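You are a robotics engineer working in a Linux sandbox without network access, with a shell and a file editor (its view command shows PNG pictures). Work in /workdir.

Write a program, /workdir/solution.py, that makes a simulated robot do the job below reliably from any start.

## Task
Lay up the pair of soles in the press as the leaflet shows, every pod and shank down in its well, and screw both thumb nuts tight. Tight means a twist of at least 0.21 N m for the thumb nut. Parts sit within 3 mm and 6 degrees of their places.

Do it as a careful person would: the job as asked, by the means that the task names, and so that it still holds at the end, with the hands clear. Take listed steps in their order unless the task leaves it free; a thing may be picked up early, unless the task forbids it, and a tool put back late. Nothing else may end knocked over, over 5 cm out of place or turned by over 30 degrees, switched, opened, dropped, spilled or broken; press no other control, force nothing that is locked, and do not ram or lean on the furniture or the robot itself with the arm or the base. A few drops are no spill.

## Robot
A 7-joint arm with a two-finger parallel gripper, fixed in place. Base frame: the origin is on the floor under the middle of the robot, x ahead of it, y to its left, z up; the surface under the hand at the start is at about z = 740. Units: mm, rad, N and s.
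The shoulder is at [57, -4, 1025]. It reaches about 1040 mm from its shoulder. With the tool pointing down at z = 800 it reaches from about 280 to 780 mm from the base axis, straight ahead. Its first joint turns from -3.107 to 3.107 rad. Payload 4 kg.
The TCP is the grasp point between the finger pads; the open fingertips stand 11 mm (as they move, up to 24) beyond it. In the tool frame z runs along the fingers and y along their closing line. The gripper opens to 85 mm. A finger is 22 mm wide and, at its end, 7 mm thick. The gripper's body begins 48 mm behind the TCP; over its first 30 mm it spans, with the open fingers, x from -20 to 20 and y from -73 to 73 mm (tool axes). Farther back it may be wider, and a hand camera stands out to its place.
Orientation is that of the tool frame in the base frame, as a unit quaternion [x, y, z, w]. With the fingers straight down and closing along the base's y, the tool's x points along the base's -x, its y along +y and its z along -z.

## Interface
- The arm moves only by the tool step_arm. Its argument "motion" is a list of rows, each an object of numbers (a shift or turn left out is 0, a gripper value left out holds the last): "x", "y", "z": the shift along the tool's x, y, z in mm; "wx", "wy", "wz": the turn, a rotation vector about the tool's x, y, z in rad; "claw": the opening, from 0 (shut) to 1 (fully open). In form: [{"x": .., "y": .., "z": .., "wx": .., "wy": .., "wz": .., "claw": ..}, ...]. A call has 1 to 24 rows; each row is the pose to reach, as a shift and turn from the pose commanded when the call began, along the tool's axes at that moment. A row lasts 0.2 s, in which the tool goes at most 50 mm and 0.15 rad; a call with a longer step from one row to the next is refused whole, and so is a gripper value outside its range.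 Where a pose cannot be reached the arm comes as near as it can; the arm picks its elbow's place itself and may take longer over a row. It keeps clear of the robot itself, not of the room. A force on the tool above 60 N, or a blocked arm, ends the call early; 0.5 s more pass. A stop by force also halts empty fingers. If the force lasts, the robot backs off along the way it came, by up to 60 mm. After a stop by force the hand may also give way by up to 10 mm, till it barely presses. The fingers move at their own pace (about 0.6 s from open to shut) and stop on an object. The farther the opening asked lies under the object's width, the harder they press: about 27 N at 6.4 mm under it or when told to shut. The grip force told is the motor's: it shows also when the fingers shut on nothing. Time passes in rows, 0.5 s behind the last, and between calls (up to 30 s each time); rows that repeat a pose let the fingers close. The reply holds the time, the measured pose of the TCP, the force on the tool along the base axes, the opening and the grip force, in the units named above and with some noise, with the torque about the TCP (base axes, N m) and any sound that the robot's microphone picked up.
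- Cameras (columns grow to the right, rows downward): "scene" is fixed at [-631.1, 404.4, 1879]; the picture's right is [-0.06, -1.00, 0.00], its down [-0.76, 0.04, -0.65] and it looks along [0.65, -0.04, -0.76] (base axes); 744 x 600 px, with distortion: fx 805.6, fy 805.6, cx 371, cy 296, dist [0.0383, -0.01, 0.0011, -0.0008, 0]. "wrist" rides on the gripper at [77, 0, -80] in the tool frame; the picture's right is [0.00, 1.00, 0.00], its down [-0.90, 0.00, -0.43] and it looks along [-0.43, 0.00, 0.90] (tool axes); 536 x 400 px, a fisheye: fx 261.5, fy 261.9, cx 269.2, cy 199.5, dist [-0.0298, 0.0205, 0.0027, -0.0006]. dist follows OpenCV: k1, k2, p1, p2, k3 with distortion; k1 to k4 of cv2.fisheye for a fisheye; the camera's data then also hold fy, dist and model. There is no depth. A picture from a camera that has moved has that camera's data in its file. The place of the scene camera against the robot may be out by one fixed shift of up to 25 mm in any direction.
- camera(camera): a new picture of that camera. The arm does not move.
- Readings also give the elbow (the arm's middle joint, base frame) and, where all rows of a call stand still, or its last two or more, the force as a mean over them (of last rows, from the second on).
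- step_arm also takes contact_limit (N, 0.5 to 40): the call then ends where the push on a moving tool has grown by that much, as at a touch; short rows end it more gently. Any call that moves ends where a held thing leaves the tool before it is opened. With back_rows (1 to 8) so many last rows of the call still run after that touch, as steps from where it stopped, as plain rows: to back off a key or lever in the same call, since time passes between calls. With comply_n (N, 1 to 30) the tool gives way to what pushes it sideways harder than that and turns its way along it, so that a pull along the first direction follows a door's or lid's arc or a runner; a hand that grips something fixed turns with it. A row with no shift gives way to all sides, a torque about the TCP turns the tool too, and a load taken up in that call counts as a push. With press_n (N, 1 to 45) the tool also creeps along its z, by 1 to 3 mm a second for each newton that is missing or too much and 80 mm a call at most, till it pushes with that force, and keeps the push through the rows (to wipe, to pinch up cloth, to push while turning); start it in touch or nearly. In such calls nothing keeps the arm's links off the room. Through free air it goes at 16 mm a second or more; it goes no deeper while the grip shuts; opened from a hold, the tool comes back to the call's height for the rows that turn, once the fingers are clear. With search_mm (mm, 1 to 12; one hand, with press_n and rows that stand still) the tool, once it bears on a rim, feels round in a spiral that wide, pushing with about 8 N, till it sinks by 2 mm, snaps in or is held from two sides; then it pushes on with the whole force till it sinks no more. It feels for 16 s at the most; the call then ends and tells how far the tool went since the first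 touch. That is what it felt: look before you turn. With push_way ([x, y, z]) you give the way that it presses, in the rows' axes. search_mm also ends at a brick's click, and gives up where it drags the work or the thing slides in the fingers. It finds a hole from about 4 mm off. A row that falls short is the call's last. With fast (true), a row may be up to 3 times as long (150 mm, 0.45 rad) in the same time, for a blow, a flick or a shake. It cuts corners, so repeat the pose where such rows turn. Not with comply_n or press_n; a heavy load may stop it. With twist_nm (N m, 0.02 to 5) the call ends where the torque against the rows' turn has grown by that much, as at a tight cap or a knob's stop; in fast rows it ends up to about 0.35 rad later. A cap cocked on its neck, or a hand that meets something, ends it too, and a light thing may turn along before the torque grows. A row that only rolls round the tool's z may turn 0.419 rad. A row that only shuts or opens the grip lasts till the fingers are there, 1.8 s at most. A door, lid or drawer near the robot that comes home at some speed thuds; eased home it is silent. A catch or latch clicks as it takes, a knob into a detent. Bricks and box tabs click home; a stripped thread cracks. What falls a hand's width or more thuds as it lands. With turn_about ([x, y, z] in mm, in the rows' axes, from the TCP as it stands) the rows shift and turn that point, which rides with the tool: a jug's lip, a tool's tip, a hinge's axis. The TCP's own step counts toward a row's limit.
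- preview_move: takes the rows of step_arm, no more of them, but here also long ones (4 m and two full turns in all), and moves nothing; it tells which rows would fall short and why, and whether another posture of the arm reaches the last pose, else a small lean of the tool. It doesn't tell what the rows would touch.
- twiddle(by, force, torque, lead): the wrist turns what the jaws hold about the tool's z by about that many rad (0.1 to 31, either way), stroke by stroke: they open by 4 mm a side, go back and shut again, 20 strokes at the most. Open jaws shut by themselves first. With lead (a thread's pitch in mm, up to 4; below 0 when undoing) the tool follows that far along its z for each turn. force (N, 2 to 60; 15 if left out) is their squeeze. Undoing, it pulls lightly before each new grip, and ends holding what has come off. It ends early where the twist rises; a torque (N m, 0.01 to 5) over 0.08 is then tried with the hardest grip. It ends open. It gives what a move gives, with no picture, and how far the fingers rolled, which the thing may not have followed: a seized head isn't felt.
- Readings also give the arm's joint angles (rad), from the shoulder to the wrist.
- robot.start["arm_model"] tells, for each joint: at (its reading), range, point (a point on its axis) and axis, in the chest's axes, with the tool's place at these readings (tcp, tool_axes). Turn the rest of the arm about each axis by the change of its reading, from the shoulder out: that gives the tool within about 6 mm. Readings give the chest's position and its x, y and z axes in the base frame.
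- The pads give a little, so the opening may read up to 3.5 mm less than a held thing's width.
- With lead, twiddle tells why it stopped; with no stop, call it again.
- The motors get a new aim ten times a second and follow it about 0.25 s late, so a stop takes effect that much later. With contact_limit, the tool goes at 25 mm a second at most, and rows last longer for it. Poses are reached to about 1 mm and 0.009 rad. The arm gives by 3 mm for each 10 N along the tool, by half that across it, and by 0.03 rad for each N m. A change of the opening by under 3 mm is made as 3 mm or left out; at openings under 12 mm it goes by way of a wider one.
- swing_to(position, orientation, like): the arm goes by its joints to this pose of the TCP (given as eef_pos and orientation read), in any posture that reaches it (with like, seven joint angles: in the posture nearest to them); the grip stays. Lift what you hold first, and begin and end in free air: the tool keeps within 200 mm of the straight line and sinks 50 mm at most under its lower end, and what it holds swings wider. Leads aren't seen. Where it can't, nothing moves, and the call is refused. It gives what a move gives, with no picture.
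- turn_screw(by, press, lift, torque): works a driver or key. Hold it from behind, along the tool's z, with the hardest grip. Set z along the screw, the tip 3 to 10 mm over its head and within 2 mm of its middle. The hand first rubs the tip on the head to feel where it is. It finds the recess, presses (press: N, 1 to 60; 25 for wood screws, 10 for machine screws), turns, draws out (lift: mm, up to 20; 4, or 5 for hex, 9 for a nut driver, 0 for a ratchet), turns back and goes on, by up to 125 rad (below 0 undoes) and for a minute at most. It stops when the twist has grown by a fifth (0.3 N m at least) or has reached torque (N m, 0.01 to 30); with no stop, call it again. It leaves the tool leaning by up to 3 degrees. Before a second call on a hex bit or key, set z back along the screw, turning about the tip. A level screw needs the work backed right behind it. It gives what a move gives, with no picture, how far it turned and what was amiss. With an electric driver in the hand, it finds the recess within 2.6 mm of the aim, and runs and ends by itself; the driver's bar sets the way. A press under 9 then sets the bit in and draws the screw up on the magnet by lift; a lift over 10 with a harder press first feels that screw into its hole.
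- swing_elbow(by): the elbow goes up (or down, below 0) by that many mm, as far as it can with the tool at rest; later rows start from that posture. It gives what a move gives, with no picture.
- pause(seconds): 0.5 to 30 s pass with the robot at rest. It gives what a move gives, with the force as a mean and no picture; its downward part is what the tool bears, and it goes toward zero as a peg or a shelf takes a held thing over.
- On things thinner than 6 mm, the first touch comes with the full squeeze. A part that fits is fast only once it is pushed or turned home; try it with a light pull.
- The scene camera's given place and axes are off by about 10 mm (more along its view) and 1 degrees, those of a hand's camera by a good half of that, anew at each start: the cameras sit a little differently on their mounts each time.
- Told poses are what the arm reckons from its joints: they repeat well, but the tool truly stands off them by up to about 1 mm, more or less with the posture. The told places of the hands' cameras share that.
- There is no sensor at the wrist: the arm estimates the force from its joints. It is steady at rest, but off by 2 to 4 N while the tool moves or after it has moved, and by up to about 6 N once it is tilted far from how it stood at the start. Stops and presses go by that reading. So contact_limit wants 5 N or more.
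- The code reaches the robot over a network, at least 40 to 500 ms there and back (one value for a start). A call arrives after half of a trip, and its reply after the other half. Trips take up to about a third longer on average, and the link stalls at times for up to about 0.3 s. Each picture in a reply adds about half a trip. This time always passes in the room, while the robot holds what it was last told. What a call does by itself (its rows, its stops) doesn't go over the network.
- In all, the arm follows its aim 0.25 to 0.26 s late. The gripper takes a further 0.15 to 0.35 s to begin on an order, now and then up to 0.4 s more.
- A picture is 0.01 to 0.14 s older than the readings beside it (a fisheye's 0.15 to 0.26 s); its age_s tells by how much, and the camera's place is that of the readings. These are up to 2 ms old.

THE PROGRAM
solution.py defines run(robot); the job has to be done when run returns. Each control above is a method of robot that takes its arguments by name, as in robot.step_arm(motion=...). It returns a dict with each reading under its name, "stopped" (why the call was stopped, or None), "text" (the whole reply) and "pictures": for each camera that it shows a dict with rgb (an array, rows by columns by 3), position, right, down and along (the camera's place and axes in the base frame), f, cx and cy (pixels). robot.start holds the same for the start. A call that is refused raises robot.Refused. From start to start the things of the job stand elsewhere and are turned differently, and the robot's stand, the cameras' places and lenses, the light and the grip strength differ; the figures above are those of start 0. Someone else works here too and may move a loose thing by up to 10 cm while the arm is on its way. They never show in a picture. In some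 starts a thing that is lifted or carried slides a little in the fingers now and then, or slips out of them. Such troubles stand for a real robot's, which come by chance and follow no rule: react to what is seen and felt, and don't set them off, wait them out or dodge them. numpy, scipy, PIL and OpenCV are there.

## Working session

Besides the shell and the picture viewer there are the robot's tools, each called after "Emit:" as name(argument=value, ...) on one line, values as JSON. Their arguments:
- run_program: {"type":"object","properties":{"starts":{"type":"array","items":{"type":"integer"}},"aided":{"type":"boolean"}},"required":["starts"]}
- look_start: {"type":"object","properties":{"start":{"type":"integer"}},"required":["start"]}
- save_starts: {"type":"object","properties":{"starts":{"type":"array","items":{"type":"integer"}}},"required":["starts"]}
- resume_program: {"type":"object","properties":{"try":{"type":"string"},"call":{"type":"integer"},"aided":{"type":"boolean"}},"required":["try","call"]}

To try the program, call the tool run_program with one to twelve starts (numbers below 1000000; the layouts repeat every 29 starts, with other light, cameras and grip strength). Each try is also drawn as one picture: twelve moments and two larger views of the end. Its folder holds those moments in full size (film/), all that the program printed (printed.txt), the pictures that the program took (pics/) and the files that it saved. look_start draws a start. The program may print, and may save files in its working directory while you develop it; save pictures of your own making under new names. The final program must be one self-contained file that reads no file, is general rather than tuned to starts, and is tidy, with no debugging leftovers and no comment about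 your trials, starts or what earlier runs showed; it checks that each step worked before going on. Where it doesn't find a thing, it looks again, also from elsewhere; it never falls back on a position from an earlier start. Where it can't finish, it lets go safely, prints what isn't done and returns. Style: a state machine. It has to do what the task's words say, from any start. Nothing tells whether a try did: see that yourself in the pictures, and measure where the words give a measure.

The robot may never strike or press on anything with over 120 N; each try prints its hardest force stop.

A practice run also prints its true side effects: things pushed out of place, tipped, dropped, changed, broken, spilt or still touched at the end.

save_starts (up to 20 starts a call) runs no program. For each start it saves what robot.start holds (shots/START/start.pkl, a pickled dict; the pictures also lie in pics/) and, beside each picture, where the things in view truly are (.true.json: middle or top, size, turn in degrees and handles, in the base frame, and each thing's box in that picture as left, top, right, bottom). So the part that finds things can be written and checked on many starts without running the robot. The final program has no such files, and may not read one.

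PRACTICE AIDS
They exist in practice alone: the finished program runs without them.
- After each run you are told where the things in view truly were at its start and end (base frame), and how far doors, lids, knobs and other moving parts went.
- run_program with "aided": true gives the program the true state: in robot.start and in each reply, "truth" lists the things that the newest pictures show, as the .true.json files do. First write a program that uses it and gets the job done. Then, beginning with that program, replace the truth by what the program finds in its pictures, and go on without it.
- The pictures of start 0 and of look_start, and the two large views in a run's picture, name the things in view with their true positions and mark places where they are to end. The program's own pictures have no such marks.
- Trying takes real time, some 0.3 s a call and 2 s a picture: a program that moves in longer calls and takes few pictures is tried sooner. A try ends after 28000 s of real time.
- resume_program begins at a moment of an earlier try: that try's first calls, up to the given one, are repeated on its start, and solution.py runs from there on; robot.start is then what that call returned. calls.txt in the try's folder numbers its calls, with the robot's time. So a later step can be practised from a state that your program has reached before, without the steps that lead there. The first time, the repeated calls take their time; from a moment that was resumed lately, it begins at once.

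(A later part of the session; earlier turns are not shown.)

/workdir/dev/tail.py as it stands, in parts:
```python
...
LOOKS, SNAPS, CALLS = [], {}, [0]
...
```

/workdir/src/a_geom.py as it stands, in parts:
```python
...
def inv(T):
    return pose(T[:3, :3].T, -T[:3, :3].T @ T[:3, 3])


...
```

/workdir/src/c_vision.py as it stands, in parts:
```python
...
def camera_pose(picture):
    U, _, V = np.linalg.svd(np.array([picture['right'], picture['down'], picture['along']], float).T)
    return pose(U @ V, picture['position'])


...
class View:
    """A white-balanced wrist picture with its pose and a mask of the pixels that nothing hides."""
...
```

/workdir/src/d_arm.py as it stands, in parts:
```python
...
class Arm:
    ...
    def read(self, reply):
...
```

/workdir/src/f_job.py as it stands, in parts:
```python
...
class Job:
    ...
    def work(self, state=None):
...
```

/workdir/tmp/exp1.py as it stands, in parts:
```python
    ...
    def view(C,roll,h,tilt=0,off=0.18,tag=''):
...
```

```bash
cd /workdir && sed -n 1200,1690p solution.py
```

```text
    def off_limits(self, T):
        """Whether no part can lie on the table there: under the press or the leaflet, or far out of reach."""
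        x, y, _ = apply(inv(self.leaflet), T[:3, 3])
        under_press = (np.abs(apply(inv(self.press), T[:3, 3])[:2]) < (122, 133)).all()
        return under_press or (x > -15 and abs(y) < LEAFLET_WIDTH / 2 + 10 + 0.3 * x) or polar(T)[0] > 1050

    def wanted(self):
        return [(step.kind, step.side if step.kind.sided else LEFT) for step in self.todo]

    def missing(self):
        wanted, seen = self.wanted(), [(part.kind, part.side) for part in self.loose if not part.missed]
        return [entry for entry in wanted if seen.count(entry) < wanted.count(entry)]

    def note(self, view, span=480):
        """Brings the list of loose parts up to date with a view."""
        wanted = self.wanted()
        for kind, side in dict.fromkeys(wanted):
            known = [part for part in self.loose if (part.kind, part.side) == (kind, side)]
            fits = [found for found in spot(view, kind, side, span) if not self.off_limits(found.T)]
            for part in known:
                distance = np.linalg.norm(part.T[:3, 3] - view.T[:3, 3])
                same = next((found for found in fits if apart(found.T, part.T) < 0.5 * kind.size + 4), None)
                if same:
                    fits.remove(same)
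                if same and (part.missed or not part.astray):
                    if part.missed or distance < part.range + 60 or apart(same.T, part.T) > 6:
                        part.T, part.range = kind.nearest(same.T, part.T), distance
                    part.missed = False
                elif distance < 330 and not part.astray and view.shows(apply(part.T, 1.2 * body_points(kind, side))).all():
                    part.missed = not confirm(view, part)
            for found in fits:
                lost = [part for part in known if part.missed] if len(known) >= wanted.count((kind, side)) else []
                part = min(lost, key=lambda part: apart(part.T, found.T)) if lost else Part(kind, side, found.T)
                part.T, part.range, part.missed = found.T, np.linalg.norm(found.T[:3, 3] - view.T[:3, 3]), False
                if not lost:
                    known.append(part)
                    self.loose.append(part)
            surplus = len(known) - wanted.count((kind, side))
            for part in [part for part in known if part.missed and part is not self.part][:max(surplus, 0)]:
                self.loose.remove(part)

    def gauge_hold(self, view):
        """Measures how the part lies in the fingers, where it may have slid."""
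        kind = self.part.kind
        shape, guess = kind.shape(self.part.side), view.tool @ self.held
        found = fit([view], shape, guess, (3, 1, 0.4, 0.005, 0.03, 0.02 * (not kind.round)), stretch=self.stretch)
        if found.match < 0.8:
            slack = (8, 1, 0.4, 0.005, 0.03, 0) if kind.round else (8, 3, 2, 0.03, 0.1, 0.1)
            wider = fit([view], shape, guess, slack, (24, 16, 10, 7, 4, 2.5, 2), self.stretch)
            found = wider if wider.match > found.match + 0.1 else found
        if found.match > 0.5:
            self.held = inv(view.tool) @ found.T

    # places

    def midsole(self, side):
        return next(part for part in self.placed if part.kind is MIDSOLE and part.side == side)

    def place(self, step=None):
        """Where the part of a step is to end; of the current one if none is named."""
        step = step or self.todo[0]
        if step.kind in INSERTS:
            return self.midsole(step.side).T @ inv(flat(0, step.side * SOLE_Y, OUTSOLE.height)) @ step.place
        return self.press @ step.place

    def entry(self):
        """How far above its place the part first meets what guides it."""
        step = self.todo[0]
        return WELL_DEPTH if step.kind in INSERTS else (PIN_TOP if step.kind.sided else STUD_TOP) - step.place[2, 3]

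    def tool_over(self, height):
        """The tool's pose that holds the part so high above its place."""
        return raised(self.place() @ self.turn, height) @ inv(self.held)

    def standing(self):
        """How high above its place the held part is."""
        return (self.arm.T @ self.held)[2, 3] - self.place()[2, 3]

    # moving

    def planner(self, without=None):
        return Planner(self.press, self.leaflet, [part for part in self.loose + self.placed if part is not without])

    def way(self, T, gap):
        """Poses that lead to T clear of all that is known to stand on the table."""
        start, end = self.arm.ends(T)
        if self.leaflet is None:
            return sweep([bowed(start, end)], 38)
        points = np.vstack([hand_points(round(opening)) for opening in (self.arm.gap, gap or self.arm.gap)])
        headroom, step, table = 14.0, 38, None
        if self.held is not None:
            points = np.vstack([points, apply(self.held, body_points(self.part.kind, self.part.side))])
            headroom, step, table = 8 + 0.055 * self.part.kind.size, 30, self.table
        terrain = Terrain(self.press, self.leaflet, self.loose + self.placed, 14)
        return sweep(route(terrain, start, end, points, headroom, table), step)

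    def fly(self, T, gap=None):
        self.arm.follow(self.way(T, gap), gap)
        if self.arm.twisted() and wrist_bend(T)[1] > 0.6 and self.held is None:
            self.arm.unwind()
            self.arm.follow(self.way(T, gap))

    def overhead(self, x, y, z=1040, tilt=0.35):
        """A pose to look down from, over (x, y) in the press frame; it shifts a little after each setback."""
        count = len(self.setbacks)
        x, y = np.add((x, y), 30 * min(count, 1) * rotz(2.4 * count)[:2, 0])
        radius, *rest = polar(self.press @ pose(down(0, tilt), (x, y, z - PLATE)))
        return from_polar(np.clip(radius, 330, 650), *rest)

    def let_go(self):
        self.arm.grip(self.arm.gap + 8)
        self.held = None

    def choose(self, parts):
        """A part and a grip on it: one that suits the press if there is one, else one to bring it nearer with."""
        planner = self.planner()
        parts = sorted(parts, key=lambda part: (not part.astray, apart(part.T, self.place())))
        for last, part in product((True, False), parts):
            for grip in [] if part.astray else planner.ranked(part.kind, part.side, part.T, final=True):
                return part, grip
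            others = self.planner(without=part)
            for grip in (others if part.astray else planner).ranked(part.kind, part.side, part.T, final=False)[:6]:
                if others.staging(part, grip, inv(grip.T), self.table, last) is not None:
                    return part, grip
        raise Setback('the hand cannot get at it')

    # states: getting to know the bench

    def find_press(self):
        for azimuth in np.radians([22, 50, -5, 80, -35]) + 0.07 * len(self.setbacks):
            self.fly(from_polar(500, azimuth, 1050, 0, 0.35))
            view = self.look(balance=True)
            for _, guess in search(view, PRINT, view.below(PLATE)):
                found = fit([view], PRINT, guess, (20, 20, 15, 0.03, 0.03, 0.1))
                if found.match > 0.78 and found.seen > 0.7:
                    self.press = flat(*found.T[:2, 3], PLATE, yaw_of(found.T))
                    return self.gauge
        raise Setback('the press is not to be seen')

    def gauge(self):
        views, offsets = [], [np.zeros(6)]
        for x, y, z, heading, tilt in ((0, 40, 140, np.pi / 2, 0.1), (-25, 60, 115, 0, 0.2), (-70, 0, 170, 0, 0.3),
                                       (-25, -60, 115, 0, 0.2), (0, -40, 140, -np.pi / 2, 0.1)):
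            self.fly(self.press @ pose(down(heading, tilt), (x, y, z)))
            views.append(self.look())
            offsets.append(step_of(inv(self.arm.T) @ views[-1].tool))
        mount, press, match = calibrate(views, self.mount, self.press)
        if match < 0.6:
            raise Setback('the views of the press do not agree')
        self.press = press
        self.mount, self.told_mount = (nudge(np.mean(offsets, axis=0)) @ T for T in (mount, self.told_mount))
        return self.find_leaflet

    def find_leaflet(self):
        for y in (0, -120, 120):
            self.fly(self.overhead(-40, y))
            view = self.look()
            for _, guess in search(view, LEAFLET_FOOT, view.below(TABLE), count=40):
                local = inv(self.press) @ guess
                if 128 < local[0, 3] < 280 and abs(local[1, 3]) < 300 and abs(yaw_of(local)) < 0.45:
                    self.leaflet = guess
                    self.note(view)
                    return self.survey
        raise Setback('the leaflet is not to be seen')

    def survey(self):
        for stations in STATIONS:
            for x, y in stations:
                self.fly(self.overhead(x, y), STROKE)
                self.note(self.look())
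                if self.table and not self.missing():
                    return self.seek
            if not self.missing():
                break
        if not self.table:
            self.table = Table(np.vstack([apply(self.press, at_height(PLATE_OUTLINE[0], 0)),
                                          *(apply(part.T, body_points(part.kind, part.side)) for part in self.loose)]))
        return self.seek

    # states: fetching a part

    def seek(self):
        if not self.todo:
            return self.tighten
        for _ in range(3):
            parts = [part for part in self.loose if (part.kind, part.side) == self.wanted()[0]]
            self.part = min(parts, key=lambda part: (part.missed, not part.astray), default=None)
            if all(part.missed for part in parts):
                raise Setback('the part is not to be seen')
            part, grip = self.part, self.grip = self.choose([part for part in parts if not part.missed])
            before = part.T
            self.fly(part.T @ grip.T @ flat(0, 0, -100), grip.opening)
            if part.astray:
                return self.pick
            self.note(self.look(), 300)
            if (not part.missed and apart(before, part.T) < 15 and abs(yaw_of(inv(before) @ part.T)) < 0.2
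                    and self.planner().cost(part.T @ grip.T, grip.opening) < np.inf):
                return self.pick
        raise Setback('the part does not stay where it was seen')

    def pick(self):
        part, grip = self.part, self.grip
        tool = part.T @ grip.T
        upward = np.array([0, 0, 1.0]) - tool[2, 1] * tool[:3, 1]
        self.arm.line(flat(*28 * upward) @ tool)
        view = self.look()
        if part.kind is NUT and len(self.views) < 6 and hub_beyond(view, part.T):
            part.T = part.T @ flat(0, 0, (2 * KNOB_MIDDLE - NUT.height) * part.astray) @ UPTURNED
            self.views.append(view)
            return self.seek
        if part.astray:
            self.views.append(view)
            part.T = refit(self.views, part.kind, part.side, part.T).T
            if len(self.views) < 6 and np.linalg.norm(step_of(inv(tool) @ part.T @ grip.T) / ([6] * 3 + [0.1] * 3)) > 1:
                return self.seek
        found = confirm(view, part)
        if not found:
            raise Setback('the part is not under the hand')
        part.T = found.T
        tool = part.T @ grip.T
        if self.arm.feel(tool, 8, step=9) and self.arm.T[2, 3] - tool[2, 3] > 2.5:
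            raise Setback('the fingers came down on something')
        self.arm.grip(grip.width - SHUT_BY)
        view = self.look()
        guess = part.T @ flat(0, 0, 0, yaw_of(inv(part.T) @ tool) * part.kind.round)
        slack = (5, 5, 0, 0, 0, 0.1 * (not part.kind.round), 0.02, 0.05)
        found = fit([view], part.kind.shape(part.side), guess, slack, (12, 7, 4, 2.5, 2))
        least = max(0.87 - 0.1 * len(self.setbacks), 0.4) if part.kind in (BAR, SHANK) else 0.4
        if not self.gripping() or (grip.final and not part.kind.round and found.match < least):
            raise Setback('the fingers did not shut on the part as planned')
        self.held, self.stretch = inv(view.tool) @ found.T, found.stretch
        if found.match < (0.7 if part.kind.round else 0.4):
            self.held, self.stretch = inv(view.tool) @ guess, np.zeros(2)
            self.held[1, 3] = inv(grip.T)[1, 3]
        self.loose.remove(part)
        return self.carry if grip.final else self.set_down

    def gripping(self):
        return abs(self.arm.gap - self.grip.width) < 4

    def set_down(self):
        part = self.part
        planner = self.planner()
        spots = (planner.staging(part, self.grip, self.held, self.table, last) for last in (True, False))
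        spot = next((spot for spot in spots if spot is not None), part.T)
        self.fly(raised(spot, 25) @ letting_go(self.held))
        self.gauge_hold(self.look())
        self.arm.feel(raised(spot, -1.5) @ letting_go(self.held))
        self.let_go()
        part.T, part.range = spot, np.inf
        self.loose.append(part)
        self.arm.rise(35)
        return self.seek

    # states: putting it into the press

    def carry(self):
        kind, planner = self.part.kind, self.planner()
        turns = kind.turns()
        seated = raised(self.place(), WELL_DEPTH - 2 if kind in INSERTS else 1)
        costs = [planner.cost(seated @ turn @ inv(self.held), self.grip.width + 7, rise=30) for turn in turns]
        self.turn, self.attempts = turns[int(np.argmin(costs))], 0
        if min(costs) == np.inf:
            raise Setback('the part lies badly in the fingers')
        self.fly(self.tool_over(self.entry() + 14))
        return self.align

    def align(self):
        part = self.part
        view = self.look()
        self.gauge_hold(view)
        if lean_of(self.grip.T @ self.held) > 0.12:
            raise Setback('the part has tipped in the fingers')
        if part.kind in INSERTS:
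            view.hide(apply(view.tool @ self.held, [(x, y, z) for x, y in part.kind.outline[0] for z in (0, 10)]))
            base = self.midsole(self.todo[0].side)
            found = fit([view], MIDSOLE.shape(base.side), base.T, (2, 2, 0, 0, 0, 0.02), (4, 2.5, 2))
            if found.match > 0.5:
                base.T = found.T
        self.arm.line(self.tool_over(self.entry() + 4))
        return self.seat

    def seat(self):
        kind = self.part.kind
        enough = WELL_DEPTH - 1.2 if kind in INSERTS else THREAD + 3 if kind is NUT else 2.5
        self.attempts += 1
        self.arm.feel(self.tool_over(THREAD - 2 if kind is NUT else -2))
        if self.standing() > enough and (kind in (BAR, NUT) or self.attempts > 1):
            self.arm.feel_round(3)
        if not self.gripping():
            raise Setback('the part left the fingers')
        if self.standing() > enough:
            self.arm.rise(self.entry() + 14 - self.standing())
            if self.attempts > 2:
                raise Setback('the part does not go in')
            return self.align
        if kind is NUT:
            self.nut_holds[self.todo[0].side] = raised(self.arm.T, -self.standing())
            self.part.T, self.held = raised(self.place(), THREAD), None
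            self.loose.append(self.part)
            return self.run_down
        self.release()
        return self.tamp if kind in INSERTS else self.check

    def release(self):
        """Lets go in the press; until it is checked, the part counts as a loose one that lies there."""
        self.let_go()
        self.part.T = self.place() @ self.turn
        self.loose.append(self.part)

    def tamp(self):
        """Presses a pod or shank down with the shut fingers, and feels whether it is flush."""
        flush = raised(self.place(), WELL_DEPTH + tip_reach(0))
        flush[:3, :3] = down(yaw_of(self.arm.aim))
        self.arm.rise(14)
        self.arm.line(raised(flush, 12), 0)
        self.arm.feel(raised(flush, -3), step=3)
        if self.arm.T[2, 3] > flush[2, 3] + 1.8:
            self.arm.feel_round(2)
        if self.arm.T[2, 3] > flush[2, 3] + 1.8:
            raise Setback('the part stands proud of its well')
        return self.check

    def check(self):
        """Looks whether the part lies in its place."""
        part, place = self.part, self.place() @ self.turn
        self.arm.rise(35 if part.kind is NUT else 60, 45 if part.kind.size < 60 else None)
        view = self.look()
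        if part.kind in INSERTS:
            there = fills_well(view, part.kind, place)
        else:
            slack = (1, 1, 4, 0, 0, 0) if part.kind is NUT else (3, 3, 0, 0, 0, 0.03)
            found = fit([view], part.kind.shape(part.side), place, slack)
            least, leeway = (0.4, 4.5) if part.kind is NUT else (0.55, 3.0)
            there = found.match > least and np.linalg.norm((found.T - place)[:3, 3]) < leeway
            place = found.T if part.kind.sided else place
        if not there:
            raise Setback('the part does not show in its place')
        part.T = place
        return self.tick_off

    def tick_off(self):
        self.loose.remove(self.part)
        self.placed.append(self.part)
        self.todo.pop(0)
        self.setbacks.clear()
        self.part, self.views = None, []
        return self.seek

    # states: the nuts

    def run_down(self):
        """Screws a nut on until it is just short of the bar, which would otherwise be levered up."""
        nut, hold = self.part, self.nut_holds[self.todo[0].side]
        for turn in range(8):
            height = nut.T[2, 3] - self.place()[2, 3]
            if height < 1.1:
                return self.check
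            if turn:
                self.arm.line(pose(self.arm.aim[:3, :3], raised(hold, height)[:3, 3]))
            turned, _ = self.arm.twiddle(min((height - 0.7) / LEAD, 12), SNUG)
            nut.T = raised(nut.T, -turned * LEAD)
        raise Setback('the nut does not run on its thread')

    def reach_nut(self, hold):
        self.fly(raised(hold, 35), 44)
        if self.arm.feel(hold, 8, step=9) and self.arm.T[2, 3] > hold[2, 3] + 3:
            raise Setback('the fingers came down on a nut')

    def tighten(self):
        """Tightens the nuts by turns, until neither gives any more."""
        side, torque = self.twists[0]
        self.reach_nut(self.nut_holds[side])
        turned, twist = self.arm.twiddle(8, torque)
        self.arm.rise(35)
        if twist < min(torque, ENOUGH):
            self.twists[0] = side, min(torque, PROOF)
            raise Setback('a nut does not come tight')
        self.twists.pop(0)
        settled = torque == PROOF and turned < 0.5 and len(self.twists) < 3
        return self.tighten if self.twists and not settled else self.finish

    # states: when something went wrong, and the end

    def recover(self):
        """Gets the hand empty and clear, then goes on by looking."""
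        part = self.part
        if self.held is not None and not self.gripping():
            lost, self.held = self.arm.T @ self.held, None
            part.T = flat(*lost[:2, 3], TABLE, yaw_of(lost))
            self.loose.append(part)
        if self.held is None:
            self.withdraw()
        if self.arm.twisted() or self.setbacks[-2:] == [FELL_SHORT] * 2:
            self.arm.unwind()
        if self.held is not None:
            return self.set_down
        if self.leaflet is None:
            return self.find_press
        if part is None:
            return self.survey if self.todo else self.tighten
        part.missed = True
        return self.hunt

    def withdraw(self):
        if self.arm.gap > 3:
            self.let_go()
        self.arm.rise(max(TABLE + 190 - self.arm.T[2, 3], 5))

    def viewpoint(self, T, roll):
        """A free pose from which the camera sees T, rolled about the tool's axis."""
        distance, azimuth = polar(T)[:2]
        planner = self.planner()
        for radius in np.clip(distance - np.arange(0, 200, 30), 290, 630):
            tool = from_polar(radius, azimuth, TABLE + 210, 0, np.arctan2(distance - radius, 300)) @ flat(0, 0, 0, roll)
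            if planner.wide.headroom(tool, hand_points(STROKE)) > 20:
                break
        return tool

    def hunt(self):
        """Looks for a part from three sides round where it was last, be it on the table or on other things."""
        part, self.views, repeats = self.part, [], max(len(self.setbacks) - 1, 0)
        aside = flat(*40 * min(repeats, 2) * rotz(2.4 * repeats)[:2, 0], 0)
        for roll in np.array([0, 1.3, -1.3]) + 0.3 * np.sin(2.4 * repeats):
            self.fly(self.viewpoint(aside @ part.T, roll), STROKE)
            self.views.append(self.look())
            self.note(self.views[-1])
            if not repeats and not part.missed and self.planner(without=part).lies_free(part):
                return self.seek
        others = [other for other in self.loose + self.placed if other.kind is part.kind and other is not part]
        strays = [found for found in spot_astray(self.views, part.kind, part.side, part.T, 130 + 40 * min(repeats, 2))
                  if all(apart(found.T, other.T) > 8 for other in others)]
        part.T, part.missed = strays[0].T if strays else part.T, not strays
        for step in self.todo:
            if step.kind is part.kind and self.went_in(part, self.place(step)):
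                self.todo.remove(step)
                self.todo.insert(0, step)
                part.missed, self.turn = False, np.eye(4)
                return self.remount if part.kind is NUT else self.revisit
        return self.seek if strays else self.survey

    def went_in(self, part, place):
        """Whether a part that was hunted for sits in this well or on this stud."""
        if part.kind is NUT:
            return not part.missed and apart(part.T, place) < 9 and part.T[2, 3] > place[2, 3] - 5
        if part.kind in INSERTS and part.missed:
            return all(fills_well(view, part.kind, place) for view in self.views)
        return part.kind in INSERTS and np.linalg.norm((part.T - place)[:3, 3]) < 8.5

    def remount(self):
        """Takes up screwing a nut that turned out to sit on its stud."""
        height = np.clip(self.part.T[2, 3] - self.place()[2, 3], 0, THREAD)
        self.part.T, planner = raised(self.place(), height), self.planner()
        holds = [self.place() @ grip.T for grip in grips(NUT, LEFT) if grip.final]
        hold = self.nut_holds[self.todo[0].side] = min(holds, key=lambda tool: planner.cost(tool, 44, rise=30))
        self.reach_nut(raised(hold, height))
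        return self.run_down

    def revisit(self):
        """Goes over a well whose part turned out to lie in it."""
        self.part.T = self.place()
        planner, point = self.planner(), raised(self.place(), WELL_DEPTH + tip_reach(0) + 3)[:3, 3]
        tool = min((pose(down(heading), point) for heading in np.radians(range(0, 360, 15))),
                   key=lambda tool: planner.cost(tool, 0, rise=30))
        self.fly(raised(tool, 10), 0)
        return self.tamp

    def finish(self):
        self.fly(self.overhead(-60, 0))
        print('Done: the soles are laid up and both nuts are tight.')

    def give_up(self):
        with suppress(Setback, self.robot.Refused):
            if self.held is not None and self.gripping():
                self.set_down()
        with suppress(Setback, self.robot.Refused):
            if self.held is not None and self.gripping():
                self.arm.feel(raised(self.arm.aim, TABLE - (self.arm.T @ self.held)[2, 3]))
        with suppress(Setback, self.robot.Refused):
            self.withdraw()
        undone = [str(step) for step in self.todo] + ['tightening the nuts']
        print(f'Stopped, as {self.setbacks[-1]}. Not done: {", ".join(undone)}.')


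def run(robot):
    Job(robot).work()
```

```bash
cd /workdir && grep -n "#DEV" src/*.py | head -40; grep -n "def work" -A12 src/f_job.py; grep -n "def look" -A10 src/f_job.py; cat build.py
```

```text
src/b_parts.py:136:STOCK = {OUTSOLE: 1, MIDSOLE: 1, BOARD: 1, BAR: 1, SHANK: 2, HEEL_POD: 2, BALL_POD: 2, SMALL_POD: 4, NUT: 2}  #DEV
src/d_arm.py:91:        self.force = np.array(reply['contact_force'])  #DEV
src/d_arm.py:93:        self.text = reply['text']  #DEV
src/d_arm.py:94:        self.squeeze = reply['gripper_force']  #DEV
src/d_arm.py:95:        if self.stopped and 'as was asked' not in self.stopped:  #DEV
src/d_arm.py:96:            log('   stopped:', self.stopped[:250], 'force', self.force, 'z %.1f' % self.T[2, 3])  #DEV
src/d_arm.py:124:            log('   off by', miss, self.text[-300:] if not self.stopped else '')  #DEV
src/d_arm.py:128:        self.miss = miss  #DEV
src/d_arm.py:177:        log('   twiddle', by, torque, reply['fingers rolled'], reply['strokes'], reply.get('heard'), self.gap)  #DEV
src/d_arm.py:207:        log('   unwind from', polar(self.T), self.joints)  #DEV
src/d_arm.py:215:            log('   unwound', polar(self.T), self.joints)  #DEV
src/f_job.py:30:            snapshot(self, state)  #DEV
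src/f_job.py:34:                log('!! setback in', state.__name__, str(setback)[:150])  #DEV
src/f_job.py:45:        LOOKS.append((self.arm.gap, view.tool))  #DEV
src/f_job.py:78:                    if part.missed:  #DEV
src/f_job.py:79:                        log('   missed', kind.name, self.show(part.T))  #DEV
src/f_job.py:87:                if self.table:  #DEV
src/f_job.py:88:                    log('   new', kind.name, self.show(found.T), found.match, len(lost))  #DEV
src/f_job.py:93:    def show(self, T):  #DEV
src/f_job.py:94:        T = inv(self.press) @ T  #DEV
src/f_job.py:95:        return np.r_[T[:3, 3], np.degrees(Rotation.from_matrix(T[:3, :3]).as_euler('xyz'))].round(1)  #DEV
src/f_job.py:106:        change = step_of(inv(guess) @ found.T)  #DEV
src/f_job.py:107:        log('   in hand', change[:3], np.degrees(change[3:]), found.seen, found.match)  #DEV
src/f_job.py:181:                    log('   stage with', polar(part.T @ grip.T)[3:], grip.width, last)  #DEV
src/f_job.py:210:        log('press', self.press[:3, 3], np.degrees(yaw_of(self.press)), 'miss', match, 'told', self.told_mount[:3, 3])  #DEV
src/f_job.py:221:                    log('leaflet', self.show(guess))  #DEV
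src/f_job.py:222:                    np.savez('calib.npz', mount=self.mount, told=self.told_mount, press=self.press, white=self.white, leaflet=guess)  #DEV
src/f_job.py:239:        log('missing', [(kind.name, side) for kind, side in self.missing()], len(self.loose))  #DEV
src/f_job.py:253:            log('==', str(self.todo[0]), self.show(part.T), 'r', polar(part.T)[0])  #DEV
src/f_job.py:272:            log('   hub up', self.show(part.T))  #DEV
src/f_job.py:281:        log('   confirm', self.show(part.T), found and (self.show(found.T).tolist(), round(found.match, 2).item()))  #DEV
src/f_job.py:293:        log('   shut', self.arm.gap, self.arm.squeeze, 'moved', step_of(inv(guess) @ found.T)[[0, 1, 5]] * [1, 1, 57.3], found.seen, found.match, found.stretch * 100, 'J', self.arm.joints[[5, 6]])  #DEV
src/f_job.py:312:        log('   set down at', self.show(spot))  #DEV
src/f_job.py:330:        log('   goal cost', min(costs), np.degrees(yaw_of(self.turn)))  #DEV
src/f_job.py:346:            log('   midsole', self.show(base.T)[[0, 1, 5]], self.show(found.T)[[0, 1, 5]], found.seen, found.match)  #DEV
src/f_job.py:357:        log('   seat', self.standing(), step_of(inv(self.place() @ self.turn) @ self.arm.T @ self.held) * [1, 1, 1, 57.3, 57.3, 57.3], self.arm.force)  #DEV
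src/f_job.py:360:            log('   felt round', step_of(inv(self.place() @ self.turn) @ self.arm.T @ self.held) * [1, 1, 1, 57.3, 57.3, 57.3])  #DEV
src/f_job.py:391:        log('   tamp', self.arm.T[2, 3] - flush[2, 3])  #DEV
src/f_job.py:406:            log('   lies', step_of(inv(place) @ found.T)[[0, 1, 2, 5]] * [1, 1, 1, 57.3], found.seen, found.match)  #DEV
src/f_job.py:421:        if len(self.placed) >= STOP:  #DEV
27:    def work(self, state=None):
28-        state = state or self.find_press
29-        while state:
30-            snapshot(self, state)  #DEV
31-            try:
32-                state = state()
33-            except (Setback, self.robot.Refused) as setback:
34-                log('!! setback in', state.__name__, str(setback)[:150])  #DEV
35-                self.setbacks.append(str(setback))
36-                state = self.recover if len(self.setbacks) < PATIENCE else self.give_up
37-
38-    # seeing
39-
40:    def look(self, balance=False):
41-        picture = self.robot.camera(camera='wrist')['pictures']['wrist']
42-        if balance:
43-            self.white = table_colour(picture)
44-        view = View(picture, camera_pose(picture) @ inv(self.told_mount), self.mount, self.arm.gap, self.white)
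45-        LOOKS.append((self.arm.gap, view.tool))  #DEV
46-        return view
47-
48-    def off_limits(self, T):
49-        """Whether no part can lie on the table there: under the press or the leaflet, or far out of reach."""
50-        x, y, _ = apply(inv(self.leaflet), T[:3, 3])
"""build.py final | build.py [stop=N] [from=RUN:CALL[:state]] [extra=file]"""
import sys,glob,pickle,base64,re,subprocess
src=''.join(open(f).read() for f in sorted(glob.glob('/workdir/src/*.py')))
o=dict(a.split('=') for a in sys.argv[1:] if '=' in a)
if 'final' in sys.argv:
    out=''.join(l for l in src.splitlines(True) if '#DEV' not in l)
    out=re.sub(r'\n\n\n+(    )',r'\n\n\1',out); out=re.sub(r'\n{4,}','\n\n\n',out)
else:
    out=src+open('/workdir/dev/tail.py').read()+f"STOP = {o.get('stop',99)}\n"
    if 'from' in o:
        run,call,*st=o['from'].split(':'); S=pickle.load(open(glob.glob(f'/workdir/runs/{run}*')[0]+'/snaps.pkl','rb'))
        out+=f"RESUME = ({call}, {base64.b64encode(S[int(call)][2])!r}, {(st or [None])[0]!r})\n"
    else: out+="RESUME = None\n"
    if 'extra' in o: out+=open(o['extra']).read()
open('/workdir/solution.py','w').write(out)
subprocess.run([sys.executable,'-c','import solution'],cwd='/workdir')
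```

```bash
cd /workdir && python - <<'E'
import re
s=open('src/f_job.py').read()
s=s.replace("""    def work(self, state=None):
        state = state or self.find_press
""","""    def work(self):
        state = self.find_press
        state = getattr(self, 'resume_at', None) or state  #DEV
""")
s=s.replace("""        view = View(picture, camera_pose(picture) @ inv(self.told_mount), self.mount, self.arm.gap, self.white)
        LOOKS.append((self.arm.gap, view.tool))  #DEV
        return view
""","""        LOOKS.append((self.arm.gap, camera_pose(picture) @ inv(self.told_mount)))  #DEV
        return View(picture, camera_pose(picture) @ inv(self.told_mount), self.mount, self.arm.gap, self.white)
""")
s=s.replace("""                self.setbacks.append(str(setback))
""","""                print(f'Setback with the {self.todo[0] if self.todo else "thumb nuts"}: {setback}.')
                self.setbacks.append(str(setback))
""")
open('src/f_job.py','w').write(s)
E
grep -n "work(" dev/*.py; cat dev/tail.py | tail -40
```

```text
dev/tail.py:35:            return Job(robot).work()
dev/tail.py:45:        job.work(getattr(job, RESUME[2] or name))
class _Counted:
    def __init__(s, robot): s._r = robot; s.start = robot.start; s.Refused = robot.Refused
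    def __getattr__(s, name):
        f = getattr(s._r, name)
        def call(**kw):
            CALLS[0] += 1
            return f(**kw)
        return call
class _P(pickle.Pickler):
    def persistent_id(s, o):
        if isinstance(o, Kind): return 'K' + o.name
        if isinstance(o, _Counted): return 'robot'
        if isinstance(o, type) and globals().get(o.__name__) is o: return 'C' + o.__name__
        if getattr(o, '__self__', None).__class__ is Job: return 'M' + o.__name__
import time
BEGAN = time.time()
def snapshot(job, state):
    if time.time() - BEGAN > 7500:
        raise RuntimeError('real time is up')
    f = io.BytesIO(); _P(f).dump(({**job.__dict__, 'views': []}, state.__name__))
    pickle.dump(LOOKS, open('looks.pkl', 'wb'))
    SNAPS.setdefault(CALLS[0], (state.__name__, str(job.todo[0]) if job.todo else '', f.getvalue()))
def run(robot):
    robot = _Counted(robot)
    try:
        if RESUME is None:
            return Job(robot).work()
        job = Job.__new__(Job)
        class _U(pickle.Unpickler):
            def persistent_load(s, k):
                if k[0] == 'M': return getattr(job, k[1:])
                return robot if k == 'robot' else globals()[k[1:]] if k[0] == 'C' else next(x for x in STOCK if x.name == k[1:])
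        CALLS[0] = RESUME[0]
        d, name = _U(io.BytesIO(base64.b64decode(RESUME[1]))).load()
        job.__dict__.update(FRESH); job.__dict__.update(d)
        np.savez('calib.npz', mount=job.mount, told=job.told_mount, press=job.press, white=job.white)
        job.work(getattr(job, RESUME[2] or name))
    finally:
        pickle.dump(LOOKS, open('looks.pkl', 'wb')); pickle.dump(SNAPS, open('snaps.pkl', 'wb'))
FRESH = {}
```

```bash
cd /workdir && sed -i 's/job.work(getattr(job, RESUME\[2\] or name))/job.resume_at = getattr(job, RESUME[2] or name); job.work()/' dev/tail.py && python build.py final && grep -n "DEV\|log(" solution.py | grep -v "np.log" ; awk 'length>124' solution.py | wc -l; cp solution.py final_v1.py; grep -n "def work" -A12 solution.py
```

```text
0
1183:    def work(self):
1184-        state = self.find_press
1185-        while state:
1186-            try:
1187-                state = state()
1188-            except (Setback, self.robot.Refused) as setback:
1189-                print(f'Setback with the {self.todo[0] if self.todo else "thumb nuts"}: {setback}.')
1190-                self.setbacks.append(str(setback))
1191-                state = self.recover if len(self.setbacks) < PATIENCE else self.give_up
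1192-
1193-    # seeing
1194-
1195-    def look(self, balance=False):
```

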